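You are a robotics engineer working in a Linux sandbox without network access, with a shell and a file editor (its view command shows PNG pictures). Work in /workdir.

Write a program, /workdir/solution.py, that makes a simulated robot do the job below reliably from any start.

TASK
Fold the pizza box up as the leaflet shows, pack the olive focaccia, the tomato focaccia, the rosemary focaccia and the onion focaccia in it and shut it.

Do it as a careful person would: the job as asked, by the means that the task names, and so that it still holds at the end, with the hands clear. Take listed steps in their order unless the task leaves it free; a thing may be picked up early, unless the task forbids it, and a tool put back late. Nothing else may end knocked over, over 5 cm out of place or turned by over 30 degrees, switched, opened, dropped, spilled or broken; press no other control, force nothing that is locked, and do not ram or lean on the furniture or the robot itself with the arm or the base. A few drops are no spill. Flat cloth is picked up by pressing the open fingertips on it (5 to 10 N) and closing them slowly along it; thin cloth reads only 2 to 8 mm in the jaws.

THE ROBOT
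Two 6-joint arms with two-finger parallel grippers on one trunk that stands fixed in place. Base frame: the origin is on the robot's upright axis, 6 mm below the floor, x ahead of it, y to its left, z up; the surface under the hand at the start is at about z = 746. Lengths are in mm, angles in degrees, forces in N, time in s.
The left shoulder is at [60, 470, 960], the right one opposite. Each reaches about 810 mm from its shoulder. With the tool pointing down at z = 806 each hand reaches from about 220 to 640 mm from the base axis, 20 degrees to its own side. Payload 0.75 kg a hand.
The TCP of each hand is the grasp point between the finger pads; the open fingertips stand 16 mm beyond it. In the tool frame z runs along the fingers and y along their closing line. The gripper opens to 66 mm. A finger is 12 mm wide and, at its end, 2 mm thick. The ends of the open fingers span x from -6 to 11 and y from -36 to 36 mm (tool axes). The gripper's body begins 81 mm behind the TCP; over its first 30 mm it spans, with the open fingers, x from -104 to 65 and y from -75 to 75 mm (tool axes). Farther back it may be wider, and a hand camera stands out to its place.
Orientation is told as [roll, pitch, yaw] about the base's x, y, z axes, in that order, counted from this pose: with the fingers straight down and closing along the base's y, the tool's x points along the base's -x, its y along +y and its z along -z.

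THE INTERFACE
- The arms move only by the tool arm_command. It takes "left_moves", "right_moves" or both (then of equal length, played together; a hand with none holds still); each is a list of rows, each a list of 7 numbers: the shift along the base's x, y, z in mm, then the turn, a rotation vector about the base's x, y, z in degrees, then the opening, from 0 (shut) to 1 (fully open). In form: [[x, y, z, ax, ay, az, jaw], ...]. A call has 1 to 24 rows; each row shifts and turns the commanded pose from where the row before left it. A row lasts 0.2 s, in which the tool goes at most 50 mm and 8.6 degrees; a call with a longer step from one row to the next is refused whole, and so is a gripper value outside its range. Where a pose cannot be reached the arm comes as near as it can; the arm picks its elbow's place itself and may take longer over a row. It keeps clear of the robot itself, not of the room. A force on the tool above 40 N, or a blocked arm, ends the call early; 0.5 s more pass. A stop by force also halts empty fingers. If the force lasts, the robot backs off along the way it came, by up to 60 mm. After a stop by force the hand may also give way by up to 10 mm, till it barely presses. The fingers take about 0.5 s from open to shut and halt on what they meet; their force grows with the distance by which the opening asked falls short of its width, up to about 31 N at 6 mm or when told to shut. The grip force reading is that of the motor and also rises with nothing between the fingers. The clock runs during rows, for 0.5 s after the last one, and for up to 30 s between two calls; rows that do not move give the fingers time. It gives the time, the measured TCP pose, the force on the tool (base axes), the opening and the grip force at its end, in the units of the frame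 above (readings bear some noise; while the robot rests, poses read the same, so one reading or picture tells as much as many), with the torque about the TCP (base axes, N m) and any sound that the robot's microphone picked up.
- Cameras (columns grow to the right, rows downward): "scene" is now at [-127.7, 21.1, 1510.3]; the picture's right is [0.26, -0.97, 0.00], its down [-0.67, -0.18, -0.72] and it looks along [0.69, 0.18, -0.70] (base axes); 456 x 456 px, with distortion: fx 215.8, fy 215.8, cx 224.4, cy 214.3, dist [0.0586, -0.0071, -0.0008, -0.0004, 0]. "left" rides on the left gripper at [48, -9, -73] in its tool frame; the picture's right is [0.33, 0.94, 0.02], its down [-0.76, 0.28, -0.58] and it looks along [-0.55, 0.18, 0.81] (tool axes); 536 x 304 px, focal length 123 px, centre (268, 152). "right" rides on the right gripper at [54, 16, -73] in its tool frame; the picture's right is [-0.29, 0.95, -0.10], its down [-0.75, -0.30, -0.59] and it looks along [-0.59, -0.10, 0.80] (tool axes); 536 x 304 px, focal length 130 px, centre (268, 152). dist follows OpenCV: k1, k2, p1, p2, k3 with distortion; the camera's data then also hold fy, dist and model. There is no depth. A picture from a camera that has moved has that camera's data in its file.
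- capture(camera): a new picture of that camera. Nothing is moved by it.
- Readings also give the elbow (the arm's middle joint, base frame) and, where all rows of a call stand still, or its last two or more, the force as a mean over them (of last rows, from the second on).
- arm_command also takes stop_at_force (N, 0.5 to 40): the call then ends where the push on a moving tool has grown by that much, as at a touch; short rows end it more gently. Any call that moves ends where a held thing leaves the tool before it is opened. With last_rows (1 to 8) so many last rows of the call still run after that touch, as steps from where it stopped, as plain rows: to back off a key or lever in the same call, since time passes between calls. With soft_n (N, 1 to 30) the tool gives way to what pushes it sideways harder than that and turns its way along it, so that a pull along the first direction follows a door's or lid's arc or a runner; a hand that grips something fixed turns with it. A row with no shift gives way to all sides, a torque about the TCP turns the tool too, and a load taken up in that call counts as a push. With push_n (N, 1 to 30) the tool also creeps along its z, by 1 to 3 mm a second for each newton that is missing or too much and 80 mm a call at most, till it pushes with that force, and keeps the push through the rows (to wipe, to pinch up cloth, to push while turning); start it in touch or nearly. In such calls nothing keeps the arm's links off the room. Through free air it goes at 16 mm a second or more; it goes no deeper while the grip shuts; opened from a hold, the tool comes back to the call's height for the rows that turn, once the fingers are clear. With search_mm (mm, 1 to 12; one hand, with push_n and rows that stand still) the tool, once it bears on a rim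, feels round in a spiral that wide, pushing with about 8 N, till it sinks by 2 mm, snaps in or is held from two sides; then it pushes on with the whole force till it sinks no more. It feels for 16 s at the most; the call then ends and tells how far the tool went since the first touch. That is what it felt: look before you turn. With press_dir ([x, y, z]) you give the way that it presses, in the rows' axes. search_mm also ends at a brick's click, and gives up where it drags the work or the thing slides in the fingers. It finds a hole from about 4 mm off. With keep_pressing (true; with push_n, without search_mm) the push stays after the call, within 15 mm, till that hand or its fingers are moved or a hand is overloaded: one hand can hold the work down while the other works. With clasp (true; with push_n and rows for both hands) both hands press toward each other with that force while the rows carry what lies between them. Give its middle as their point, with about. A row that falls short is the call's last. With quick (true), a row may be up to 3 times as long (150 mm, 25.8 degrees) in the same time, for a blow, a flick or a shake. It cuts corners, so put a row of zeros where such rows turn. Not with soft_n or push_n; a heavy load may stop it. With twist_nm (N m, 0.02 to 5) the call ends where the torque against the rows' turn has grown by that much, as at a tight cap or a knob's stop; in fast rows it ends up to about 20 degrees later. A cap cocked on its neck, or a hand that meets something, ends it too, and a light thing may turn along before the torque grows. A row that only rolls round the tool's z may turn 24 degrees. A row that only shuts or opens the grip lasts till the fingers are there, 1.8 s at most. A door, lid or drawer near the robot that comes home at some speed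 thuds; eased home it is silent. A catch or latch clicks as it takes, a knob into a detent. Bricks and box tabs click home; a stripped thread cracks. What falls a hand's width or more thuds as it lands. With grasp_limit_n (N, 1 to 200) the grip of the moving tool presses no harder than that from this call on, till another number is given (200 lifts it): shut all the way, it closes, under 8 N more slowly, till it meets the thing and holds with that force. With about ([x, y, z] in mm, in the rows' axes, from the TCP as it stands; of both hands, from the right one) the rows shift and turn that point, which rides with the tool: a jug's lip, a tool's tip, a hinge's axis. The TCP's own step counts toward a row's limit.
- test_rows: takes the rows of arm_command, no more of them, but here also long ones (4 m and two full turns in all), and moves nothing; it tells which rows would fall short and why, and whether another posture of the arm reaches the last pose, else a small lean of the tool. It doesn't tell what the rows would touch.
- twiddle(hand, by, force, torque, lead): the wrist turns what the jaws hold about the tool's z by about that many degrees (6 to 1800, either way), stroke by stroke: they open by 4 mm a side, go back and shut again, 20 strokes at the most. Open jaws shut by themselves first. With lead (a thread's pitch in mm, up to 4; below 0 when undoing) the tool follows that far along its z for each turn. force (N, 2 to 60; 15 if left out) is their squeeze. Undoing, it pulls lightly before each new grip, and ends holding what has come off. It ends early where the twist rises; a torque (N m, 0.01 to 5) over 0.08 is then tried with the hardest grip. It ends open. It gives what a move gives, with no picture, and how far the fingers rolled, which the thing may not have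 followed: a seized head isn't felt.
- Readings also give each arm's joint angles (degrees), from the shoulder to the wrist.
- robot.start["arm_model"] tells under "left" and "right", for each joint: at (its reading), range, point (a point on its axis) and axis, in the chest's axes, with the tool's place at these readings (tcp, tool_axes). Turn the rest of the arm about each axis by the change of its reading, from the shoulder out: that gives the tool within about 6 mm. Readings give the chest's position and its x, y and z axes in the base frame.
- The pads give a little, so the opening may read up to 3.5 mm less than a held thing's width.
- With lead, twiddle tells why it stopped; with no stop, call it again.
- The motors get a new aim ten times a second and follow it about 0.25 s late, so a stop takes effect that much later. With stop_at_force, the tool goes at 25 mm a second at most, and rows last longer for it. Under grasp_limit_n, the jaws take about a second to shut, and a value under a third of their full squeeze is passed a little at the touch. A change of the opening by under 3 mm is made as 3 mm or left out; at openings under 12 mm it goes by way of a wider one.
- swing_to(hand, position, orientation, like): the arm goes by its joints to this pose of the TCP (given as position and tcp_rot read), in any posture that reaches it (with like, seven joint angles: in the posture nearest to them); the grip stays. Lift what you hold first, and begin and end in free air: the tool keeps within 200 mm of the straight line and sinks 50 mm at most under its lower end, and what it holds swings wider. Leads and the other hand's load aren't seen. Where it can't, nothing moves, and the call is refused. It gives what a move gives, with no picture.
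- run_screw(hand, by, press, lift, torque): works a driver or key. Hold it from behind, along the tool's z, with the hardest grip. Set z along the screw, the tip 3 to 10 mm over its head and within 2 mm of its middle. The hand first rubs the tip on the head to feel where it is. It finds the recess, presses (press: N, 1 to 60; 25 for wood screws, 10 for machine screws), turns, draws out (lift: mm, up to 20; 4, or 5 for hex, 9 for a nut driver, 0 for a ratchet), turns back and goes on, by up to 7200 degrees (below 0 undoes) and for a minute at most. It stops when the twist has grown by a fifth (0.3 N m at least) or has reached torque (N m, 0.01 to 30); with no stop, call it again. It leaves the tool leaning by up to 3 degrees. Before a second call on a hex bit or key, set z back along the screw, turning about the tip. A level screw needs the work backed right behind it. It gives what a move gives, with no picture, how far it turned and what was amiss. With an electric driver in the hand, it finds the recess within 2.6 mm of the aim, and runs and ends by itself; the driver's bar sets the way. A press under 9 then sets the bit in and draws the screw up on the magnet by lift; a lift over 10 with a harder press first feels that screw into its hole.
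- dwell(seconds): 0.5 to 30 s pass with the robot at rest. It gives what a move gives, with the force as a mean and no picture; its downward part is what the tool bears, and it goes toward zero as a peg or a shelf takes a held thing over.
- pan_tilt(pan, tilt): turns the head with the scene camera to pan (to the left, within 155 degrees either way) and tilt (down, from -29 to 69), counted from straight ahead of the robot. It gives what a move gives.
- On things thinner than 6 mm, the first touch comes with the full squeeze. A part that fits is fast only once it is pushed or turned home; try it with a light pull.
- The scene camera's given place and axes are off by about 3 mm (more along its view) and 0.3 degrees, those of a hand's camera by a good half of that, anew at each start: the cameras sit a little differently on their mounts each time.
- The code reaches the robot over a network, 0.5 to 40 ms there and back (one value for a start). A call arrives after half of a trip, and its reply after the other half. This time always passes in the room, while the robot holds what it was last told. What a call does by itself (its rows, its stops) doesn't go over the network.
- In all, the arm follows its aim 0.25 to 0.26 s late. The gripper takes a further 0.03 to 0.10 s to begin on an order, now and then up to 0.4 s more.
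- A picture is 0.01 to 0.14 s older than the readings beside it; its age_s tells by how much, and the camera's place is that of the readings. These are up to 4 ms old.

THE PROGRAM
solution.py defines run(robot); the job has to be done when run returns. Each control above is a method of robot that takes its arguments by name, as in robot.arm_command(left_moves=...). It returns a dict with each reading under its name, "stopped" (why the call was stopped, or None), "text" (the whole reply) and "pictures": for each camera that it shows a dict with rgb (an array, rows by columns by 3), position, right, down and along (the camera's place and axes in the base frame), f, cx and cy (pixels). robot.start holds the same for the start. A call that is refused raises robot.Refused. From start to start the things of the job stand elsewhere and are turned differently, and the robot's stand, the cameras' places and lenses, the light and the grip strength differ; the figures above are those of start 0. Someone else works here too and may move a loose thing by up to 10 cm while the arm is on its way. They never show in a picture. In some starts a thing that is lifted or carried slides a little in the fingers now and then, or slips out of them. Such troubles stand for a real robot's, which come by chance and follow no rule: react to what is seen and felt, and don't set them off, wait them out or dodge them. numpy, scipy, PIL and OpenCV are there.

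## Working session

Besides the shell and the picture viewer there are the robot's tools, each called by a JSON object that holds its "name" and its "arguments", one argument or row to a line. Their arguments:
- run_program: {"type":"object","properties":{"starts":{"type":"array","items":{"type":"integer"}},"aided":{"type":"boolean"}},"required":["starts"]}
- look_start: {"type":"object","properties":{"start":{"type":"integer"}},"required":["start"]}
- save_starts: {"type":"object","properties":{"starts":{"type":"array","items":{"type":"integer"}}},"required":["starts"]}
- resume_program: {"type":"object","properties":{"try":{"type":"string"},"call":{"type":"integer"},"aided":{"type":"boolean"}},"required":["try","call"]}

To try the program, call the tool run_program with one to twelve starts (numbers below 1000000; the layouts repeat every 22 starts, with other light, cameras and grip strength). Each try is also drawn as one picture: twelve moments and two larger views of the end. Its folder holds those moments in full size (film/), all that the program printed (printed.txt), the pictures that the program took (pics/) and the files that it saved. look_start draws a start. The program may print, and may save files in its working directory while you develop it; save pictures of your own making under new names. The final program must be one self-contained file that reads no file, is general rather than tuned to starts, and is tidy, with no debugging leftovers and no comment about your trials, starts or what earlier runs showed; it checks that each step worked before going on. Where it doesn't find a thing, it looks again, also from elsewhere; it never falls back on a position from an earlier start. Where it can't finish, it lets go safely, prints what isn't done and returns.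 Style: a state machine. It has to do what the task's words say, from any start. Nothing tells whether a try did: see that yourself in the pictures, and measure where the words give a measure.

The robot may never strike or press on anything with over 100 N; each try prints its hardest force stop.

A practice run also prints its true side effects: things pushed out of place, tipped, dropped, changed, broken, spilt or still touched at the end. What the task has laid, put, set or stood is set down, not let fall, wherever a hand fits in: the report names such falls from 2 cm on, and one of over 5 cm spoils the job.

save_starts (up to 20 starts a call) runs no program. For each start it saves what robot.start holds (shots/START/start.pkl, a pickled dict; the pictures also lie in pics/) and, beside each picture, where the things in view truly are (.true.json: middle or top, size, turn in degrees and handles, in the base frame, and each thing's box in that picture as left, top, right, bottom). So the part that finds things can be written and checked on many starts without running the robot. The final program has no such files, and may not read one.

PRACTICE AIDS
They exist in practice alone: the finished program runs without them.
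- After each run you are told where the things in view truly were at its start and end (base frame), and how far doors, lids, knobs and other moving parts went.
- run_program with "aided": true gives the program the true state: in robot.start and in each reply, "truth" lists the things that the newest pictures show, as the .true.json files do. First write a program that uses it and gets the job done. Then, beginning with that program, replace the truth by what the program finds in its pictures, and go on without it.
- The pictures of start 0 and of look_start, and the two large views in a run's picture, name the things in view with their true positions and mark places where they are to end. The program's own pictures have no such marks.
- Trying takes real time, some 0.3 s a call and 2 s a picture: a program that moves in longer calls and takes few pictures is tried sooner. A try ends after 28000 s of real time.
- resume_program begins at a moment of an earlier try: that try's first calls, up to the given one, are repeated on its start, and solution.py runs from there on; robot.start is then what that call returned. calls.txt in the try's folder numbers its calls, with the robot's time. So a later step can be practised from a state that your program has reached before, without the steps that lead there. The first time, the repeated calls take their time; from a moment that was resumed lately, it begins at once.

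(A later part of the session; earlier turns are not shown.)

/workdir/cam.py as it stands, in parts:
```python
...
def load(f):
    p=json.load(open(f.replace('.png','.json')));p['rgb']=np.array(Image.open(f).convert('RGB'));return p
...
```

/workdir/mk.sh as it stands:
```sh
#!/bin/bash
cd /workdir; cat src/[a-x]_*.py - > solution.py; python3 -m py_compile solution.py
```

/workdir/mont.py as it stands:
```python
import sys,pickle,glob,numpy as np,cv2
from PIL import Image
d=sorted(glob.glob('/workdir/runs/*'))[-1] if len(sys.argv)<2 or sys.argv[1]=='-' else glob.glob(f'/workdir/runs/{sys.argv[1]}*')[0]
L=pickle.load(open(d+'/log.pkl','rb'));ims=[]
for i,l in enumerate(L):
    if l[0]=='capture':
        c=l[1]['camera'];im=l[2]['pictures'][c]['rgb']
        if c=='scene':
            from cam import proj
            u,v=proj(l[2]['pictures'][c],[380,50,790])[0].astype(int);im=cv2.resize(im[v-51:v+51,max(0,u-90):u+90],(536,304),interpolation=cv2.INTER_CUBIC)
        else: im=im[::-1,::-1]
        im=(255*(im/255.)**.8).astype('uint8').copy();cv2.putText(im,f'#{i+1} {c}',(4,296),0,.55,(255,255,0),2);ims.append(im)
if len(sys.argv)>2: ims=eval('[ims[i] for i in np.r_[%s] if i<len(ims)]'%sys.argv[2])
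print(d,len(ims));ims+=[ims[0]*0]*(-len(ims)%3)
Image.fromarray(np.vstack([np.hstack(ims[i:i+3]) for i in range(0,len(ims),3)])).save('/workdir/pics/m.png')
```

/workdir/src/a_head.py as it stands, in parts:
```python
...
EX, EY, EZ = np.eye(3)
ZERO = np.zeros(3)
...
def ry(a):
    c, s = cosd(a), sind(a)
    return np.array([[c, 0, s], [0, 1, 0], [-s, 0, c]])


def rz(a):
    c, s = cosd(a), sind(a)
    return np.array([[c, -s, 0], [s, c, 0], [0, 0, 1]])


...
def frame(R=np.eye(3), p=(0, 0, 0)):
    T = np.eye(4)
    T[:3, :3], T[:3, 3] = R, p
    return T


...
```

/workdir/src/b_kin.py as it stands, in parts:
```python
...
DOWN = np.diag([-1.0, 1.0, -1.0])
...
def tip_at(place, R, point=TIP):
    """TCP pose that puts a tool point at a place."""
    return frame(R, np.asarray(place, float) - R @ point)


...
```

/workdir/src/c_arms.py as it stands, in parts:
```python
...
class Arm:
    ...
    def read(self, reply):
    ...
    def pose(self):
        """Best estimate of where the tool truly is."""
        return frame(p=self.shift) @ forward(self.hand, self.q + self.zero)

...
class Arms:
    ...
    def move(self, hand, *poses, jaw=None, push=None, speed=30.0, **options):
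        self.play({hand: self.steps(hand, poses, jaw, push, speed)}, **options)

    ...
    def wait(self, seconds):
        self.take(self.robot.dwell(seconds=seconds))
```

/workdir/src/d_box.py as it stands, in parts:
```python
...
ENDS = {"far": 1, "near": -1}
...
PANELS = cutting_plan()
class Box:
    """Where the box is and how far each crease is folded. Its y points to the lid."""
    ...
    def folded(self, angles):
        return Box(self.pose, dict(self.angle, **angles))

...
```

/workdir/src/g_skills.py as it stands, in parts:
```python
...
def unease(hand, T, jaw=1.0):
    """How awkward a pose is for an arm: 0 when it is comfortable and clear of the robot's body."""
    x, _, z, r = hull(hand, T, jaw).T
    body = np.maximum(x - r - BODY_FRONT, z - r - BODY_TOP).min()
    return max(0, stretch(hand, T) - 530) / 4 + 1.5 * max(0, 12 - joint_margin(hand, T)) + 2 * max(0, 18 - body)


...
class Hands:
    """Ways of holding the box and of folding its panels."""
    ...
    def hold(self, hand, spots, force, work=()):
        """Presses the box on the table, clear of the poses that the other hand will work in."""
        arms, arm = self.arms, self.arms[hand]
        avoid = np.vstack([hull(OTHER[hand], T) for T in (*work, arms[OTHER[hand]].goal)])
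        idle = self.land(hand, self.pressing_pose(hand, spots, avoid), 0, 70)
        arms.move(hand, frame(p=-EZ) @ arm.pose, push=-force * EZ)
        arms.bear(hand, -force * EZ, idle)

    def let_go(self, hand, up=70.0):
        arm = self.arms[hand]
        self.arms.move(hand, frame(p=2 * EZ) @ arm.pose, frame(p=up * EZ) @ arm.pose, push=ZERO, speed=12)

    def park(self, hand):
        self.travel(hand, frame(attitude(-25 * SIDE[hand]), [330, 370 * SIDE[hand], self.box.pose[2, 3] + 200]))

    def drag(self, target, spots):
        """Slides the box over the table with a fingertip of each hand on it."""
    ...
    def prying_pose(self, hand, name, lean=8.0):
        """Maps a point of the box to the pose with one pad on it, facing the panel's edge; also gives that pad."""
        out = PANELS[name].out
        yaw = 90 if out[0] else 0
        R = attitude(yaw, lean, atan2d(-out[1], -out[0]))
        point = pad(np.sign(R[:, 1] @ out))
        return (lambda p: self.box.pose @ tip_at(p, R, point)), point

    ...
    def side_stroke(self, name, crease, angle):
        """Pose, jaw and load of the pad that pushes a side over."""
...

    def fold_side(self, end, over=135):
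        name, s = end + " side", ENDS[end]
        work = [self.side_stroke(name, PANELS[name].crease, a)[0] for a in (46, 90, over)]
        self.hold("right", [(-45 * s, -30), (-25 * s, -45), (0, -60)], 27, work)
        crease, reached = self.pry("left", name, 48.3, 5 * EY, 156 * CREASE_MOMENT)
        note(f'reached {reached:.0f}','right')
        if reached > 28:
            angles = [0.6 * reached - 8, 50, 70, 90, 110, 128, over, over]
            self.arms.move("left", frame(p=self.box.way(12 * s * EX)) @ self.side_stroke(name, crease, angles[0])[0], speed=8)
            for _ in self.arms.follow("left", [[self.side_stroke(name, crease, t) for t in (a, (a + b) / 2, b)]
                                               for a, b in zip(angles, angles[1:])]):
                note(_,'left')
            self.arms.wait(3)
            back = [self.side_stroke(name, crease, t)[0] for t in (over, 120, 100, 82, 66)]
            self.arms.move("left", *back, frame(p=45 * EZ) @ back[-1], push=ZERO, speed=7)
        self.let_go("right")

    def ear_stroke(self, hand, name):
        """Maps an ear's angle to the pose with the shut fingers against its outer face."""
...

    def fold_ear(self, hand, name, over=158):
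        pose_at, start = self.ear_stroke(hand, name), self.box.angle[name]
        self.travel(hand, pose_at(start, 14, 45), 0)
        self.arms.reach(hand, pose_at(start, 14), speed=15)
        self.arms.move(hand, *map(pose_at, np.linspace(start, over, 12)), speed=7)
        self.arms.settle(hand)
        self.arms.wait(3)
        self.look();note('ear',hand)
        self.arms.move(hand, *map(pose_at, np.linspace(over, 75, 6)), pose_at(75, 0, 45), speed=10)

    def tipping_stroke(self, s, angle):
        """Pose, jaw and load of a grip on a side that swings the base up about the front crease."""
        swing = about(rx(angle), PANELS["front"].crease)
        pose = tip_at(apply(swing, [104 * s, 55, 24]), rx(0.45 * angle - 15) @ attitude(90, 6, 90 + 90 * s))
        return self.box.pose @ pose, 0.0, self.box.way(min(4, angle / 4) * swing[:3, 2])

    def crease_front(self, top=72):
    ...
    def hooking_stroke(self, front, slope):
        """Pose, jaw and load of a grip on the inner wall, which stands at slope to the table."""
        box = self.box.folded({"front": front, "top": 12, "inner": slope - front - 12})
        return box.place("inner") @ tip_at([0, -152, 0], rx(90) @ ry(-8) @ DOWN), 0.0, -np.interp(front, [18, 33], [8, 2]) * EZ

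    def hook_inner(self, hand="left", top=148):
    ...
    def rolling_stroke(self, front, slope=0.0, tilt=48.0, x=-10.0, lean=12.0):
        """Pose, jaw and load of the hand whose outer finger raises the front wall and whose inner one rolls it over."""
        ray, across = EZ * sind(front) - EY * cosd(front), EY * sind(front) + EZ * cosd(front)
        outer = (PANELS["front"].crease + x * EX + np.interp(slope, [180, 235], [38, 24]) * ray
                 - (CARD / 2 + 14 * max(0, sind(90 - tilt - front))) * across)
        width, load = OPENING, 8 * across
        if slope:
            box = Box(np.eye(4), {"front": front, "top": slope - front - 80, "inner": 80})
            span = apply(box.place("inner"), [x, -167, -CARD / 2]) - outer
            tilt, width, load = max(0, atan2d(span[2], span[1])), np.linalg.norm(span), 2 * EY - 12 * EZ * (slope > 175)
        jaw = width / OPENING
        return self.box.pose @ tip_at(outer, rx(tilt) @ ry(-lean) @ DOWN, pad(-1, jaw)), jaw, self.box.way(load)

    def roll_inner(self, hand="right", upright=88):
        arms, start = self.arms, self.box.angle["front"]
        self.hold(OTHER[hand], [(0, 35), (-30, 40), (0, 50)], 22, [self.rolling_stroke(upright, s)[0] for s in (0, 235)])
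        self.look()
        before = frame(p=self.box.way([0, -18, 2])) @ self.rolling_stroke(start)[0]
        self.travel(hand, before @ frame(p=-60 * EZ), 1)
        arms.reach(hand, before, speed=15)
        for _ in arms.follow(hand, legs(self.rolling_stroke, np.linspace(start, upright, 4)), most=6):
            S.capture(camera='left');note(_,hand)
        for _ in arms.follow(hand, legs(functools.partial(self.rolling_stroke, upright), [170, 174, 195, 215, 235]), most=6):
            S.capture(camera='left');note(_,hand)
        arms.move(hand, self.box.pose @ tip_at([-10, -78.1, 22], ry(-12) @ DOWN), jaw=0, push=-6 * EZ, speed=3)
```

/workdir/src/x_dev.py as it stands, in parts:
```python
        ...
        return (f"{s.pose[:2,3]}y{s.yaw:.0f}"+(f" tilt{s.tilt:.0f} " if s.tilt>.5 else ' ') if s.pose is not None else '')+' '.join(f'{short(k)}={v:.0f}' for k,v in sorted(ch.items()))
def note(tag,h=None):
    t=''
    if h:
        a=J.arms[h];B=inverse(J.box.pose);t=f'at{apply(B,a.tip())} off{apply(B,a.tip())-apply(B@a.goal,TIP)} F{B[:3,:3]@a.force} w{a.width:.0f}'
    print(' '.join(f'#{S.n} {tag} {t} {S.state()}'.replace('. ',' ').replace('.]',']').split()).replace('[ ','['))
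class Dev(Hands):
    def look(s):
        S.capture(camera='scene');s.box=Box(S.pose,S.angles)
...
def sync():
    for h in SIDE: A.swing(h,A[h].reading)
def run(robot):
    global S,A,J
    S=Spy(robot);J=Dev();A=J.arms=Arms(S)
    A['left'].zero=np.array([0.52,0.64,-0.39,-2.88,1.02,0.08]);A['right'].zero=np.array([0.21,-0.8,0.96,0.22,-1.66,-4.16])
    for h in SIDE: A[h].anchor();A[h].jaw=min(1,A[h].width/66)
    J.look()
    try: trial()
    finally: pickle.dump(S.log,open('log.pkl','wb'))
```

```bash
cd /workdir && python3 mont.py - 
```

```text
/workdir/runs/041_start20 9
```

View /workdir/pics/m.png

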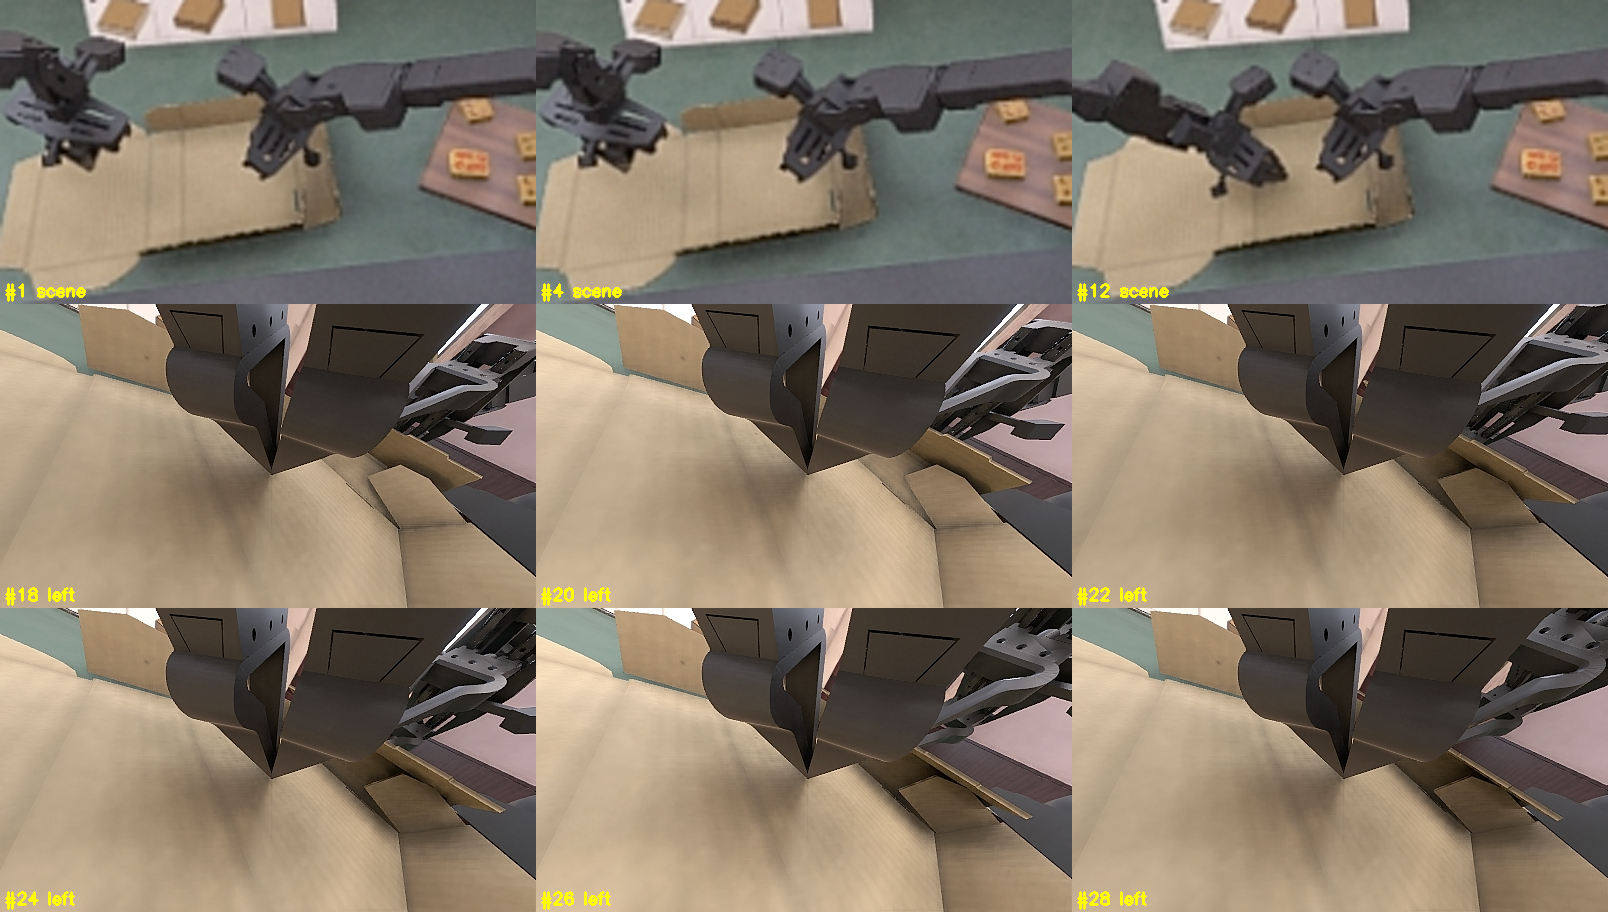

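```bash
cd /workdir && python3 - <<'E'
s=open('src/g_skills.py').read()
s=s.replace("upright=88","upright=76").replace("[170, 174, 195, 215, 235]","[160, 165, 180, 195, 215, 235]").replace("2 * EY - 12 * EZ * (slope > 175)","-12 * EZ * (slope > 166)").replace("OPENING, 8 * across","OPENING, 5 * across")
open('src/g_skills.py','w').write(s)
s=open('src/x_dev.py').read()
s=s.replace("    try: trial()\n","    try: trial()\n    except Trouble as e: J.look();note('TROUBLE '+str(e)[:90])\n")
open('src/x_dev.py','w').write(s)
E
./mk.sh <<'E'
def trial():
    sync();J.look()
    J.roll_inner();S.capture(camera='left');J.look();note('CALL','right')
E
```

```text
(no output)
```

{"name": "resume_program", "arguments": {
  "try": "040_start20",
  "call": 237,
  "aided": true
}}

```text
start 20: the program ran to its end; ended at 411 s after 35 calls; force stops 0; side effects: focaccia box is still touched; focaccia box roll is still touched; focaccia box inner is still touched; picture: runs/042_start20/film.png
truly, at the start (base frame, mm): pizza box middle [388.0, 48.0, 737.0], turned -1.0 degrees; olive focaccia middle [294.0, -323.0, 758.0], turned -96.0 degrees; pizza box inside top [388.0, 49.0, 738.0], turned -1.0 degrees; tomato focaccia middle [346.0, -236.0, 758.0], turned -102.0 degrees; rosemary focaccia middle [368.0, -342.0, 758.0], turned 90.0 degrees; onion focaccia middle [452.0, -270.0, 758.0], turned -172.0 degrees; pizza box front wall middle [386.0, -58.0, 737.0], turned to -0.0 degrees (shut 90.0, open 0.0); pizza box wall top middle [385.0, -86.0, 737.0], turned to -0.0 degrees (shut 90.0, open 0.0); pizza box left side middle [262.0, 50.0, 737.0], turned to 0.0 degrees (shut 90.0, open 0.0); pizza box left front ear middle [260.0, -57.0, 737.0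], turned to -0.0 degrees (shut 90.0, open 0.0); pizza box inner wall middle [385.0, -112.0, 737.0], turned to -0.0 degrees (shut 90.0, open 0.0); pizza box back wall middle [390.0, 153.0, 737.0], turned to -0.0 degrees (shut 90.0, open 0.0); pizza box right side middle [513.0, 45.0, 737.0], turned to 0.0 degrees (shut 90.0, open 0.0); pizza box right front ear middle [511.0, -62.0, 737.0], turned to -0.0 degrees (shut 90.0, open 0.0); serving board middle [365.0, -292.0, 742.0], turned -119.0 degrees; pizza box left back ear middle [264.0, 155.0, 737.0], turned to 0.0 degrees (shut 90.0, open 0.0)
truly, at the end (base frame, mm): pizza box middle [381.0, 93.0, 737.0], turned 4.0 degrees; olive focaccia middle [294.0, -323.0, 758.0], turned -96.0 degrees; pizza box inside top [381.0, 95.0, 738.0], turned 4.0 degrees; tomato focaccia middle [346.0, -236.0, 758.0], turned -102.0 degrees; rosemary focaccia middle [368.0, -342.0, 758.0], turned 90.0 degrees; onion focaccia middle [452.0, -270.0, 758.0], turned -172.0 degrees; pizza box inner wall middle [385.0, 38.0, 788.0], turned to 86.0 degrees (shut 90.0, open 0.0); pizza box wall top middle [387.0, 14.0, 788.0], turned to 10.4 degrees (shut 90.0, open 0.0); pizza box front wall middle [387.0, 12.0, 761.0], turned to 91.5 degrees (shut 90.0, open 0.0); pizza box back wall middle [374.0, 199.0, 737.0], turned to 0.0 degrees (shut 90.0, open 0.0); pizza box left front ear middle [307.0, 22.0, 764.0], turned to 115.8 degrees (shut 90.0, open 0.0); pizza box left side middle [277.0, 86.0, 761.0], turned to 81.7 degrees (shut 90.0, open 0.0); pizza box right side middle [487.0, 100.0, 761.0], turned to 79.4 degrees (shut 90.0, open 0.0); pizza box left back ear middle [270.0, 191.0, 761.0], turned to -0.0 degrees (shut 90.0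, open 0.0); pizza box right back ear middle [483.0, 205.0, 760.0], turned to -7.1 degrees (shut 90.0, open 0.0); pizza box lid middle [367.0, 299.0, 737.0], turned to -0.0 degrees (shut 90.0, open 0.0)
truly, parts that move: pizza box front wall turns from 90 (shut) to 0 (open) degrees: -0 at the start, -0 to 91.5 on the way, 91.5 at the end; pizza box wall top turns from 90 (shut) to 0 (open) degrees: -0 at the start, -0 to 10.4 on the way, 10.4 at the end; pizza box left side turns from 90 (shut) to 0 (open) degrees: 0 at the start, 0 to 81.7 on the way, 81.7 at the end; pizza box left front ear turns from 90 (shut) to 0 (open) degrees: -0 at the start, -0 to 115.8 on the way, 115.8 at the end; pizza box inner wall turns from 90 (shut) to 0 (open) degrees: -0 at the start, -0 to 87.2 on the way, 86 at the end; pizza box back wall turns from 90 (shut) to 0 (open) degrees: -0 at the start, -0 to -0 on the way, 0 at the end; pizza box right side turns from 90 (shut) to 0 (open) degrees: 0 at the start, 0 to 79.4 on the way, 79.4 at the end; pizza box right front ear turns from 90 (shut) to 0 (open) degrees: -0 at the start, -0 to 94.7 on the way, 94.7 at the end
#18 [-2 -4 1] at[-9 -87 49] off[1 4 4] F[1 -1 -4] w66 [382 93]y4 fbe=-7 ffe=84 fs=78 front=41 inner=73 nfe=79 ns=72 top=8
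#20 [-2 -4 1] at[-10 -83 54] off[-0 -1 -2] F[0 -4 -3] w66 [382 93]y4 front=52
#22 [-2 -3 1] at[-10 -71 60] off[-0 -1 -1] F[-1 -6 -0] w66 [381 93]y4 front=74 nfe=83
#24 [-0 -1 -0] at[-10 -76 52] off[0 2 3] F[-2 -2 4] w39 [381 93]y4 ffe=87 front=81 inner=76 nfe=96
#26 [-1 -3 -2] at[-9 -71 53] off[1 6 8] F[-1 1 16] w38 [381 93]y4 ffe=89 front=88 inner=77 nfe=106 ns=73
#28 [-0 -2 -6] at[-8 -67 53] off[2 9 14] F[-1 1 19] w36 [381 93]y4 ffe=94 front=91 nfe=112 ns=75
#30 [1 1 -6] at[-8 -66 53] off[2 10 22] F[-4 -2 28] w32 [381 93]y4 fs=78 inner=86 nfe=114 ns=79 top=6
#32 [1 1 -6] at[-7 -65 55] off[3 13 31] F[-8 -10 34] w31 [381 93]y4 ns=80
#35 CALL at[-7 -64 56] off[3 14 34] F[-8 -11 27] w30 [381 93]y4 ffe=95 nfe=116 ns=82 top=10
```

```bash
cd /workdir && python3 mont.py - 5:11
```

```text
/workdir/runs/042_start20 6
```

View /workdir/pics/m.png

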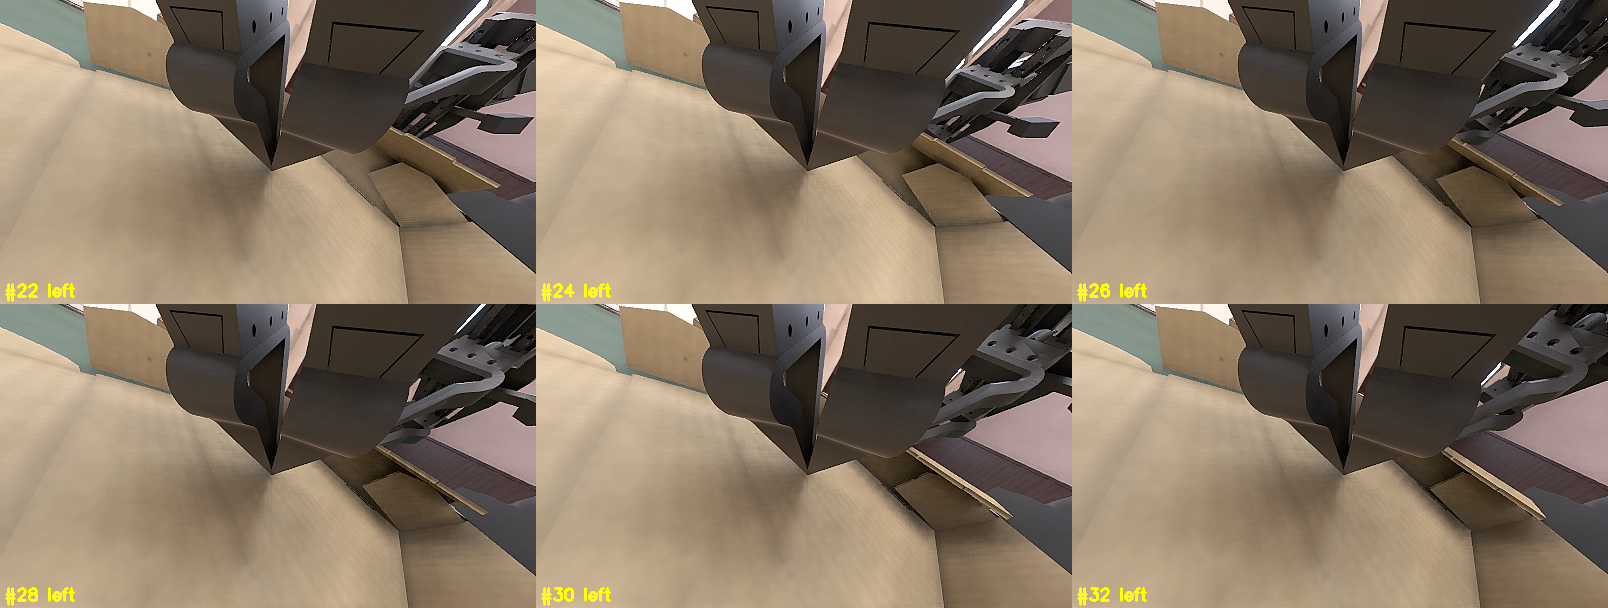

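```bash
cd /workdir && cat > seq.py <<'E'
import sys,pickle,glob,numpy as np
names=sys.argv[1].split(',')
for r in sys.argv[2:]:
    d=glob.glob(f'runs/{r}*')[0]
    try:L=pickle.load(open(d+'/log.pkl','rb'))
    except Exception: continue
    for n in names:
        s=[(l[3]['t'],l[5][n]) for l in L if len(l)>5 and n in l[5]]
        if not s or np.ptp([v for _,v in s])<3: continue
        o=[s[0]]
        for i,(t,v) in enumerate(s[1:],1):
            if abs(v-o[-1][1])>=1.0 or (i+1<len(s) and abs(s[i+1][1]-v)>=3): o.append((t,v))
        print(r,n,' '.join(f'{v:.0f}@{t:.0f}' for t,v in o))
E
python3 seq.py "near side,far side,front" 027 032 033 034 035 036 037 038 039 040; python3 seq.py "near front ear,far front ear,inner,top" 036 037 040
```

```text
032 near side 0@82 1@117 6@118 14@119 25@121 37@122 14@124 14@126 40@128 57@130 82@131 91@133 110@134 123@135 125@136 125@140 72@144
032 far side 82@82 82@175 99@180 83@182
034 far side 82@148 85@197 78@198
037 near side 71@206 71@232 67@237 66@238
037 front -0@206 -0@261 5@263 13@264 0@266
038 near side 66@247 66@277 85@281 84@283 84@292 81@297 81@301 72@302 70@335 67@336 66@337
038 far side 78@247 76@335 76@335 70@336 70@336 66@337
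038 front -0@247 -0@281 18@283 37@284 55@286 55@288 46@292 38@297 38@298 29@301 28@326 38@328 38@328 53@330 53@330 75@332 75@332 98@335 98@335 105@336 107@337 107@337 71@339 71@339 61@340 61@340 83@342 82@342 87@342 84@343
039 near side 66@247 66@296 83@299 84@304 83@310
039 front -0@247 -0@299 25@301 49@304 71@306 73@310
040 near side 66@292 66@296 84@299 85@306 85@310 69@315 64@317 64@318 80@321 72@323 72@369 82@371 83@372 72@374 72@400 75@401 75@401 92@403 94@404 94@405 73@406
040 far side 78@292 78@400 81@401 81@401 91@403 90@405 83@406
040 front -0@276 -0@299 24@301 48@304 71@306 70@310 39@315 40@317 38@321 36@323 36@336 14@338 14@338 11@339 0@341 1@345 17@347 17@398 33@400 33@400 60@401 60@401 74@403 75@405 75@405 71@406
037 near front ear 0@228 0@232 138@237 159@238 160@239 160@244 94@247
037 inner -0@206 -0@261 5@263 14@264 -2@266
037 top 0@206 0@261 5@263 18@264 3@266
040 near front ear 94@276 92@304 91@371 91@372 79@374 81@400 81@400 123@401 123@401 157@403 160@404 160@405 104@406
040 far front ear 86@276 84@306 84@400 112@401 112@401 132@403 132@403 128@404 128@404 125@405 125@405 89@406
040 inner -0@276 0@310 8@315 2@317 1@336 47@338 47@338 86@339 129@341 130@345 73@347 73@398 102@400 102@404 106@405 106@405 76@406
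040 top 0@276 1@310 12@315 5@317 5@336 21@338 18@339 16@341 16@345 8@347 8@398 11@400
```

```bash
cd /workdir && for r in 021 027 032 037 039; do echo "== $r"; sed -n '/^def trial/,$p' runs/${r}_start20/solution.py; done; python3 - <<'E'
s=open('src/x_dev.py').read()
s=s.replace("def note(tag,h=None):\n","LOUD=[0]\ndef note(tag,h=None):\n    if not(LOUD[0] or str(tag)[:2].isupper()): return\n")
open('src/x_dev.py','w').write(s)
E
```

```text
== 021
def trial():
    global BOX
    home();S.capture(camera='scene');rebox()
    drag(frame(rz(0),[400,90,BOX[2,3]]))
    hold('right',[40,-40],[0,0,-18],1);say('hold','right');print('CALL',S.n)
    h='left';pt=pad(1);X=124
    for rep in range(3):
        rebox();A[h].push*=0
        Q=lambda p:BOX@tip_at(p,attitude(0,12,-90),pt)
        A.reach(h,Q([130,140,50]),Q([130,140,6]),jaw=1)
        z=touch(h,0,pt,9)
        A.move(h,Q([130,130,z-1.5]),speed=2)
        push(h,[0,-3,-1]);out=[];S.capture(camera=h)
        for th in (12,22,32,42):
            A.move(h,Q([130,77+54*cosd(th),z+54*sind(th)]),speed=3);p=apply(inverse(BOX),A[h].tip(pt))
            out.append(f"{p} e{S.ang()['rbe']:.1f} F{A[h].force[1]:.0f}")
        print(' | '.join(out))
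        A[h].push*=0;A.move(h,Q([130,150,20]));print(S.state())
        if S.ang()['rbe']>8: break
    rebox();Q=lambda p:BOX@tip_at(p,attitude(0,45,-90),pt)
    A.reach(h,Q([138,145,30]),Q([138,140,8]));z=touch(h,0,pt,6);S.capture(camera=h)
    A.move(h,Q([138,135,z+1]),Q([138,100,z+1]),Q([138,78,z-.5]),speed=4);say('under',h,pt);S.capture(camera=h)
    for th in (15,30,45,60):
        A.move(h,Q([101.5+37*cosd(th),76,z+37*sind(th)+2]),speed=3);say(th,h,pt)
    S.capture(camera=h)
    A.move(h,Q([165,100,z+15]),Q([165,110,60]),speed=8);print(S.state());print('CALL',S.n)
    if S.ang()['RS']<8: return
    Q=lambda p:BOX@tip_at(p,attitude(-90,0,180),pt)
    rebox();A.reach(h,Q([155,50,70]));A.reach(h,Q([155,50,10]));z=-4
    for x,zz in((120,25),(110,28),(103,30),(95,30),(87,28),(80,24)):
        A.move(h,Q([135,50,z+15]),Q([x,50,z+zz]),speed=5);a=S.ang()['RS'];f=A[h].force
        A.move(h,Q([140,50,z+15]),speed=8);b=S.ang()['RS'];S.dwell(seconds=5);print(x,zz,'held',a,'free',b,S.ang()['RS'],f)
    S.capture(camera=h);S.dwell(seconds=30);print(S.state())
== 027
def trial():
    global BOX
    home();S.capture(camera='scene');rebox()
    drag(frame(rz(0),[395,110,BOX[2,3]]))
    hold('right',[10,-45],[0,0,-27]);push('right',[4,0,-27]);say('hold','right')
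    side(1);print('CALL',S.n)
    letgo('right',40);rebox();hold('right',[20,-45],[0,0,-27]);push('right',[-4,0,-27]);say('hold','right')
    side(-1);print('CALL',S.n)
    letgo('right',60);rebox();hold('right',[0,-165],[0,0,-20],1)
    ear('left',-1,-1,attitude(30,10,-60));letgo('right',30);rebox();hold('right',[-50,-165],[0,0,-20],1)
    ear('left',1,-1,attitude(30,20,-50));letgo('right',80);S.capture(camera='scene');S.dwell(seconds=.5);print('CALL',S.n)
== 032
def trial():
    release('right',60);sync();J.park('left');J.look()
    J.fold_side('near');J.look();note('CALL')
    for end in ENDS:
        n=end+' front ear'
        J.park('left')
        J.hold('right',[(-30*ENDS[end],-150),(0,-170)],16,[J.ear_pose('left',n,a) for a in(-22,60,155)])
        J.fold_ear('left',n);J.let_go('right');J.look();note('CALL')
    J.park('left');J.park('right');J.look();note('CALL')
== 037
def trial():
    release('left');sync();J.look()
    work=[J.ear_stroke('right',e+' front ear')(a) for a in(0,60,155) for e in ENDS]+[J.roll_stroke(90,f)[0] for f in(0,90,180)]
    J.hold('left',[(0,35),(-30,40),(0,50)],24,work);note('hold','left')
    J.fold_ear('right','near front ear');J.look();note('CALL')
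    c,r=J.pry('right','front',100.2,-15*EX,203*CREASE_MOMENT,65);J.look();note(f'CALL {c} {r}')
    f0=J.box.angle['front'];h='right'
    A.reach(h,frame(p=J.box.way([0,-90,0]))@A[h].goal,frame(p=J.box.way([0,-40,0]))@J.roll_stroke(f0,0)[0])
    way=[(f0,0),(60,0),(88,0),(90,25),(90,55),(90,85),(90,108),(90,125),(90,145),(90,165),(90,180)]
    for w,e in zip(way[1:],A.follow(h,[[J.roll_stroke(*(np.array(a)*(1-s)+s*np.array(b))) for s in(0,.5,1)] for a,b in zip(way,way[1:])])):
        S.capture(camera='left');note(f'{w} {e}',h)
    A.move(h,jaw=0,push=ZERO);J.look();note('CALL',h)
== 039
def trial():
    release('left');sync();J.look()
    J.drag(frame(rz(0),[385,160,J.box.pose[2,3]]),{'left':(0,170),'right':(0,-120)});J.look();note('CALL')
    J.crease_front();J.park('right');J.look();note('CALL')
    if J.box.angle['front']<33: return
    J.hook_inner();J.look();note('CALL')
    if J.box.angle['inner']<33: return
    J.drag(frame(rz(0),[365,90,J.box.pose[2,3]]),{'left':(0,200),'right':(0,-20)});J.look();note('CALL')
    J.roll_inner();J.look();note('CALL','right')
```

```bash
cd /workdir && python3 - <<'E'
s=open('src/g_skills.py').read()
s=s.replace("over=135","over=152").replace("[0.6 * reached - 8, 50, 70, 90, 110, 128, over, over]","[0.6 * reached - 8, 50, 70, 90, 112, 134, over, over]").replace("            self.arms.wait(3)\n            back","            self.arms.wait(3);note('OVER','left')\n            back")
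s=s.replace("upright=76","upright=85").replace("[160, 165, 180, 195, 215, 235]","[165, 171, 185, 200, 217, 235]").replace("(slope > 166)","(slope > 172)").replace("over=158","over=152")
open('src/g_skills.py','w').write(s)
E
./mk.sh <<'E'
def trial():
    sync();J.look()
    J.drag(frame(rz(0),[392,120,J.box.pose[2,3]]),{'left':(0,170),'right':(0,-120)});J.look();note('CALL')
    for e in ENDS:
        J.park('left');J.fold_side(e);J.look();note('CALL')
        if J.box.angle[e+' side']<60: return
    J.park('right')
    work=[J.ear_stroke('right',e+' front ear')(a) for a in(0,60,155) for e in ENDS]
    J.hold('left',[(0,35),(-30,40),(0,50)],19,work)
    for e in ENDS:
        J.look();J.fold_ear('right',e+' front ear');J.look();note('CALL')
        if J.box.angle[e+' front ear']<60: return
    J.let_go('left');J.park('left');J.look();note('CALL')
    J.crease_front();J.park('right');J.look();note('CALL')
    if J.box.angle['front']<33: return
    J.hook_inner();J.look();note('CALL')
    if J.box.angle['inner']<33: return
    J.roll_inner();J.look();note('CALL','right')
E
```

```text
(no output)
```

{"name": "run_program", "arguments": {
  "starts": [20],
  "aided": true
}}

```text
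start 20: the program crashed; ended at 43 s after 28 calls; force stops 0; side effects: focaccia box is still touched; picture: runs/043_start20/film.png
truly, at the start (base frame, mm): pizza box middle [388.0, 48.0, 737.0], turned -1.0 degrees; olive focaccia middle [294.0, -323.0, 758.0], turned -96.0 degrees; pizza box inside top [388.0, 49.0, 738.0], turned -1.0 degrees; tomato focaccia middle [346.0, -236.0, 758.0], turned -102.0 degrees; rosemary focaccia middle [368.0, -342.0, 758.0], turned 90.0 degrees; onion focaccia middle [452.0, -270.0, 758.0], turned -172.0 degrees; pizza box front wall middle [386.0, -58.0, 737.0], turned to -0.0 degrees (shut 90.0, open 0.0); pizza box wall top middle [385.0, -86.0, 737.0], turned to -0.0 degrees (shut 90.0, open 0.0); pizza box left side middle [262.0, 50.0, 737.0], turned to 0.0 degrees (shut 90.0, open 0.0); pizza box left front ear middle [260.0, -57.0, 737.0], turned to -0.0 degrees (shut 90.0, open 0.0); pizza box inner wall middle [385.0, -112.0, 737.0], turned to -0.0 degrees (shut 90.0, open 0.0); pizza box back wall middle [390.0, 153.0, 737.0], turned to -0.0 degrees (shut 90.0, open 0.0); pizza box right side middle [513.0, 45.0, 737.0], turned to 0.0 degrees (shut 90.0, open 0.0); pizza box right front ear middle [511.0, -62.0, 737.0], turned to -0.0 degrees (shut 90.0, open 0.0); serving board middle [365.0, -292.0, 742.0], turned -119.0 degrees; pizza box left back ear middle [264.0, 155.0, 737.0], turned to 0.0 degrees (shut 90.0, open 0.0)
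truly, at the end (base frame, mm): pizza box middle [397.0, 115.0, 737.0], turned 0.0 degrees; olive focaccia middle [294.0, -323.0, 758.0], turned -96.0 degrees; pizza box inside top [397.0, 117.0, 738.0], turned 0.0 degrees; tomato focaccia middle [346.0, -236.0, 758.0], turned -102.0 degrees; rosemary focaccia middle [368.0, -342.0, 758.0], turned 90.0 degrees; onion focaccia middle [452.0, -270.0, 758.0], turned -172.0 degrees; pizza box left side middle [271.0, 115.0, 737.0], turned to 0.0 degrees (shut 90.0, open 0.0); pizza box front wall middle [397.0, 9.0, 737.0], turned to 0.0 degrees (shut 90.0, open 0.0); pizza box left front ear middle [271.0, 7.0, 737.0], turned to 0.0 degrees (shut 90.0, open 0.0); pizza box wall top middle [397.0, -18.0, 737.0], turned to 0.1 degrees (shut 90.0, open 0.0); pizza box inner wall middle [397.0, -45.0, 737.0], turned to 0.0 degrees (shut 90.0, open 0.0); pizza box back wall middle [396.0, 221.0, 737.0], turned to 0.0 degrees (shut 90.0, open 0.0); pizza box left back ear middle [271.0, 220.0, 737.0], turned to 0.0 degrees (shut 90.0, open 0.0); pizza box right side middle [522.0, 115.0, 737.0], turned to 0.0 degrees (shut 90.0, open 0.0); pizza box right front ear middle [522.0, 8.0, 737.0], turned to 0.0 degrees (shut 90.0, open 0.0); pizza box left lid wing middle [280.0, 324.0, 737.0], turned to 0.0 degrees (shut 90.0, open 0.0)
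truly, parts that move: pizza box front wall turns from 90 (shut) to 0 (open) degrees: -0 at the start, -0 to -0 on the way, 0 at the end; pizza box wall top turns from 90 (shut) to 0 (open) degrees: -0 at the start, -0 to 0.1 on the way, 0.1 at the end; pizza box left side turns from 90 (shut) to 0 (open) degrees: 0 at the start, 0 to 0 on the way, 0 at the end; pizza box left front ear turns from 90 (shut) to 0 (open) degrees: -0 at the start, -0 to -0 on the way, 0 at the end; pizza box inner wall turns from 90 (shut) to 0 (open) degrees: -0 at the start, -0 to -0 on the way, 0 at the end; pizza box back wall turns from 90 (shut) to 0 (open) degrees: -0 at the start, -0 to -0 on the way, 0 at the end; pizza box right side turns from 90 (shut) to 0 (open) degrees: 0 at the start, 0 to 0 on the way, 0 at the end; pizza box right front ear turns from 90 (shut) to 0 (open) degrees: -0 at the start, -0 to -0 on the way, 0 at the end
#19 CALL [396 113]y0
Traceback (most recent call last):
  File "solution.py", line 788, in run
    try: trial()
         ~~~~~^^
  File "solution.py", line 795, in trial
    J.park('left');J.fold_side(e);J.look();note('CALL')
                   ~~~~~~~~~~~^^^
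  File "solution.py", line 620, in fold_side
    crease, reached = self.pry("left", name, 48.3, 5 * EY, 156 * CREASE_MOMENT)
                      ~~~~~~~~^^^^^^^^^^^^^^^^^^^^^^^^^^^^^^^^^^^^^^^^^^^^^^^^^
  File "solution.py", line 584, in pry
    self.land(hand, pose_at(crease + (length + 10) * out - CARD / 2 * EZ), 1)
    ~~~~~~~~~^^^^^^^^^^^^^^^^^^^^^^^^^^^^^^^^^^^^^^^^^^^^^^^^^^^^^^^^^^^^^^^^
  File "solution.py", line 485, in land
    self.travel(hand, frame(p=clear * EZ) @ pose, jaw)
    ~~~~~~~~~~~^^^^^^^^^^^^^^^^^^^^^^^^^^^^^^^^^^^^^^^
  File "solution.py", line 497, in travel
    way = [forward(hand, q) for q in np.linspace(joints_for(hand, arm.goal), joints_for(hand, pose), 9)]
                                     ~~~~~~~~~~~^^^^^^^^^^^^^^^^^^^^^^^^^^^^^^^^^^^^^^^^^^^^^^^^^^^^^^^
TypeError: unsupported operand type(s) for -: 'NoneType' and 'float'
```

```bash
cd /workdir && cat > off.py <<'E'
import glob,numpy as np
exec(''.join(open(f).read() for f in sorted(glob.glob('/workdir/src/[a-w]_*.py')) if 'old' not in f))
np.set_printoptions(precision=0,suppress=True,linewidth=220)
E
cat > /tmp/u.py <<'E'
exec(open('off.py').read())
J=Hands()
def U(x,y,yaw):
    J.box=Box(frame(rz(yaw),[x,y,737]));o=[]
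    for e in ENDS:
        n=e+' side';pa,_=J.prying_pose('left',n)
        o.append(max(unease('left',T) for T in [pa(PANELS[n].crease+60*PANELS[n].out+5*EY)]+[J.side_stroke(n,PANELS[n].crease,a)[0] for a in(30,150)]))
    J.box=J.box.folded({'far side':85,'near side':85})
    for e in ENDS:
        f=J.ear_stroke('right',e+' front ear');o.append(max(unease('right',f(a),0) for a in(0,90,150)))
    o.append(max(unease('left',J.tipping_stroke(-1,a)[0]) for a in(0,72)))
    o.append(max(unease('left',J.hooking_stroke(*a)[0]) for a in((33,85),(18,148))))
    o.append(max(unease('right',T) for T in(J.rolling_stroke(17)[0],J.rolling_stroke(85,235)[0],J.box.pose@tip_at([-10,-78,22],ry(-12)@DOWN))))
    return np.array(o)
for yaw in(-15,0,15,30):
  for x in(370,395):
    print(yaw,x,' | '.join(f'{y}:'+' '.join(f'{v:.0f}' for v in U(x,y,yaw)) for y in(90,120,150,180)))
E
python3 /tmp/u.py
```

```text
-15 370 90:176 77 0 33 0 10 23 | 120:44 77 0 42 0 3 17 | 150:23 77 5 30 0 0 172 | 180:11 77 18 31 0 0 179
-15 395 90:181 27 0 10 0 14 16 | 120:176 27 2 10 0 6 25 | 150:48 27 10 17 0 0 175 | 180:26 27 28 27 0 0 182
0 370 90:38 100 0 9 37 29 4 | 120:21 99 4 9 37 10 12 | 150:9 98 16 9 37 4 34 | 180:5 97 35 19 37 0 177
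0 395 90:175 44 2 0 8 173 7 | 120:40 43 9 0 1 16 20 | 150:24 43 26 3 0 7 173 | 180:12 43 173 15 0 1 180
15 370 90:12 105 7 0 86 175 4 | 120:6 105 21 0 81 25 12 | 150:2 106 41 0 74 10 34 | 180:0 106 176 4 69 4 177
15 395 90:28 57 18 0 26 179 7 | 120:15 56 35 0 20 172 21 | 150:7 55 175 0 17 16 173 | 180:4 54 180 6 17 7 180
30 370 90:1 62 40 0 176 179 6 | 120:0 62 176 0 79 173 17 | 150:0 63 181 0 79 19 47 | 180:0 64 187 3 79 13 178
30 395 90:6 34 175 0 179 183 10 | 120:2 34 180 0 173 177 28 | 150:0 35 185 0 59 33 175 | 180:0 36 191 4 62 12 182
```

```bash
cd /workdir && cat >> src/x_dev.py <<'E'
def put(x,y,yaw,l=(0,170),r=(0,-120)):
    J.drag(frame(rz(yaw),[x,y,J.box.pose[2,3]]),{'left':l,'right':r});J.look();note('PUT')
E
./mk.sh <<'E'
def trial():
    sync();J.look()
    for e,p in zip(ENDS,((362,150,3),(418,105,0))):
        put(*p);J.park('left');J.fold_side(e);J.look();note('CALL')
        if J.box.angle[e+' side']<60: return
    J.park('right')
    work=[J.ear_stroke('right',e+' front ear')(a) for a in(0,60,155) for e in ENDS]
    J.hold('left',[(0,35),(-30,40),(0,50)],19,work)
    for e in ENDS:
        J.look();J.fold_ear('right',e+' front ear');J.look();note('CALL')
        if J.box.angle[e+' front ear']<60: return
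    J.let_go('left');J.look();put(395,165,-5);J.park('left')
    J.crease_front();J.park('right');J.look();note('CALL')
    if J.box.angle['front']<33: return
    J.hook_inner();J.look();note('CALL')
    if J.box.angle['inner']<33: return
    put(368,85,0,(0,200),(0,-20))
    J.roll_inner();J.look();note('CALL','right')
E
```

```text
(no output)
```

{"name": "run_program", "arguments": {
  "starts": [20],
  "aided": true
}}

```text
start 20: the program ran to its end; ended at 416 s after 245 calls; force stops 0; side effects: focaccia box is still touched; focaccia box front is still touched; focaccia box inner is still touched; picture: runs/044_start20/film.png
truly, at the start (base frame, mm): pizza box middle [388.0, 48.0, 737.0], turned -1.0 degrees; olive focaccia middle [294.0, -323.0, 758.0], turned -96.0 degrees; pizza box inside top [388.0, 49.0, 738.0], turned -1.0 degrees; tomato focaccia middle [346.0, -236.0, 758.0], turned -102.0 degrees; rosemary focaccia middle [368.0, -342.0, 758.0], turned 90.0 degrees; onion focaccia middle [452.0, -270.0, 758.0], turned -172.0 degrees; pizza box front wall middle [386.0, -58.0, 737.0], turned to -0.0 degrees (shut 90.0, open 0.0); pizza box wall top middle [385.0, -86.0, 737.0], turned to -0.0 degrees (shut 90.0, open 0.0); pizza box left side middle [262.0, 50.0, 737.0], turned to 0.0 degrees (shut 90.0, open 0.0); pizza box left front ear middle [260.0, -57.0, 737.0], turned to -0.0 degrees (shut 90.0, open 0.0); pizza box inner wall middle [385.0, -112.0, 737.0], turned to -0.0 degrees (shut 90.0, open 0.0); pizza box back wall middle [390.0, 153.0, 737.0], turned to -0.0 degrees (shut 90.0, open 0.0); pizza box right side middle [513.0, 45.0, 737.0], turned to 0.0 degrees (shut 90.0, open 0.0); pizza box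 right front ear middle [511.0, -62.0, 737.0], turned to -0.0 degrees (shut 90.0, open 0.0); serving board middle [365.0, -292.0, 742.0], turned -119.0 degrees; pizza box left back ear middle [264.0, 155.0, 737.0], turned to 0.0 degrees (shut 90.0, open 0.0)
truly, at the end (base frame, mm): pizza box middle [387.0, 93.0, 737.0], turned 3.0 degrees; olive focaccia middle [294.0, -323.0, 758.0], turned -96.0 degrees; pizza box inside top [387.0, 94.0, 738.0], turned 3.0 degrees; tomato focaccia middle [346.0, -236.0, 758.0], turned -102.0 degrees; rosemary focaccia middle [368.0, -342.0, 758.0], turned 90.0 degrees; onion focaccia middle [452.0, -270.0, 758.0], turned -172.0 degrees; pizza box inner wall middle [390.0, 20.0, 766.0], turned to 125.1 degrees (shut 90.0, open 0.0); pizza box wall top middle [390.0, 14.0, 787.0], turned to 46.6 degrees (shut 90.0, open 0.0); pizza box front wall middle [390.0, 11.0, 761.0], turned to 90.6 degrees (shut 90.0, open 0.0); pizza box left front ear middle [317.0, 11.0, 762.0], turned to 89.9 degrees (shut 90.0, open 0.0); pizza box back wall middle [382.0, 198.0, 737.0], turned to 0.0 degrees (shut 90.0, open 0.0); pizza box left side middle [284.0, 88.0, 761.0], turned to 87.4 degrees (shut 90.0, open 0.0); pizza box right side middle [489.0, 97.0, 761.0], turned to 87.3 degrees (shut 90.0, open 0.0); pizza box right back ear middle [485.0, 202.0, 761.0], turned to -0.6 degrees (shut 90.0, open 0.0); pizza box left back ear middle [275.0, 192.0, 761.0], turned to -9.8 degrees (shut 90.0, open 0.0); pizza box lid middle [378.0, 299.0, 737.0], turned to -0.0 degrees (shut 90.0, open 0.0)
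truly, parts that move: pizza box front wall turns from 90 (shut) to 0 (open) degrees: -0 at the start, -0 to 90.6 on the way, 90.6 at the end; pizza box wall top turns from 90 (shut) to 0 (open) degrees: -0 at the start, -0 to 46.6 on the way, 46.6 at the end; pizza box left side turns from 90 (shut) to 0 (open) degrees: 0 at the start, 0 to 147.2 on the way, 87.4 at the end; pizza box left front ear turns from 90 (shut) to 0 (open) degrees: -0 at the start, -29.4 to 145.2 on the way, 89.9 at the end; pizza box inner wall turns from 90 (shut) to 0 (open) degrees: -0 at the start, -0 to 125.1 on the way, 125.1 at the end; pizza box back wall turns from 90 (shut) to 0 (open) degrees: -0 at the start, -1.6 to 0.5 on the way, 0 at the end; pizza box right side turns from 90 (shut) to 0 (open) degrees: 0 at the start, 0 to 140.2 on the way, 87.3 at the end; pizza box right front ear turns from 90 (shut) to 0 (open) degrees: -0 at the start, -11.9 to 148 on the way, 89.9 at the end
#20 PUT [373 143]y2
#48 OVER at[44 31 23] off[5 2 4] F[5 -1 9] w66 [375 149]y2 fbe=-12 ffe=-12 fs=140
#51 CALL [375 149]y2 fbe=-1 ffe=-1 fs=82
#67 PUT [419 111]y0
#96 OVER at[-41 27 21] off[0 0 1] F[-5 5 15] w66 [420 113]y0 nbe=-29 nfe=-29 ns=147
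#99 CALL [420 113]y0 nbe=-13 nfe=-13 ns=86
#123 CALL [424 109]y0 ffe=86 fs=77
#136 CALL [424 110]y0 nfe=84 ns=69
#154 PUT [403 160]y-3
#181 CALL [409 170]y5 ffe=84 front=33 inner=2 nbe=-10 nfe=83 ns=82 top=12
#195 CALL [409 156]y5 front=17 inner=62 top=18
#214 PUT [383 96]y3 nfe=84 ns=84
#245 CALL at[-15 -75 24] off[-5 3 2] F[-4 -8 7] w12 [387 93]y3 ffe=90 fs=87 front=91 inner=125 nfe=90 ns=87 top=47
```

```bash
cd /workdir && python3 lg.py - 226 245; ./mk.sh <<'E'
def trial():
    h='right';A[h].jaw=0;J.look()
    G=lambda z:J.box.pose @ tip_at([-15, -77, z], ry(-12) @ DOWN)
    A.move(h,jaw=.3);note('OPEN',h)
    A.move(h,G(6),speed=4);note('DOWN',h)
    A.move(h,jaw=0);A.wait(1);note('SHUT',h)
    for f in (10,20):
        A.move(h,push=-f*EZ);note('PUSH',h)
    A.move(h,push=ZERO);A.move(h,jaw=.3);note('OPEN',h)
    A.move(h,jaw=0);A.wait(1);note('SHUT',h);S.capture(camera='left');print(A.sounds)
E
```

```text
226 arm lF[1 -1 21] R1 [-9 -111 30]r[50 -5 -8]F[1 2 -3]w66 [387 92 737] front=17 top=18 ns=84 nfe=84 inner=62 fs=77 ffe=84 nbe=-10
227 arm lF[1 0 22] R1 [-11 -111 31]r[50 -4 -8]F[1 2 -2]w66 [387 92 737]
228 arm lF[-1 0 22] R8 [-9 -83 50]r[51 -4 -8]F[1 -2 -5]w66 [387 92 737] front=42
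229 cap lF[-1 0 22] rF[1 -2 -5] [387 92 737]
230 arm lF[0 0 24] R4 [-9 -74 57]r[50 -4 -8]F[1 -4 -6]w66 [387 92 737] front=61
231 cap lF[0 0 24] rF[1 -4 -6] [387 92 737]
232 arm lF[1 1 22] R4 [-10 -59 62]r[50 -4 -8]F[-1 -7 1]w66 [387 92 737] front=86 nfe=89 ffe=89
233 cap lF[1 1 22] rF[-1 -7 1] [387 92 737]
234 arm lF[0 -0 21] R4 [-8 -70 47]r[38 -5 -8]F[-2 -4 3]w40 [387 92 737] front=85 top=19 ns=82 inner=69
235 cap lF[0 -0 21] rF[-2 -4 3] [387 92 737]
236 arm lF[1 -2 23] R7 [-7 -74 35]r[27 -8 -7]F[2 0 7]w37 [387 92 737] front=86 top=21 inner=95 fs=82
237 cap lF[1 -2 23] rF[2 0 7] [387 92 737]
238 arm lF[0 -2 22] R3 [-14 -76 25]r[19 -8 -5]F[-1 -1 4]w35 [387 92 737] front=89 ns=85 inner=109 fs=85
239 cap lF[0 -2 22] rF[-1 -1 4] [387 92 737] top=28
240 arm lF[1 -3 22] R2 [-14 -73 24]r[12 -10 -4]F[-3 -1 4]w32 [387 92 737] top=30 inner=110
241 cap lF[1 -3 22] rF[-3 -1 4] [387 92 737]
242 arm lF[2 -2 21] R2 [-14 -74 23]r[6 -11 -3]F[-3 -1 8]w26 [387 92 737] top=34 inner=113
243 cap lF[2 -2 21] rF[-3 -1 8] [387 92 737]
244 arm lF[2 1 20] R3 [-14 -80 21]r[-0 -12 -2]F[-4 -8 7]w12 [387 93 737] front=90 top=46 ns=87 nfe=90 inner=124 fs=87
245 cap lF[2 1 20] rF[-4 -8 7] [387 93 737]
```

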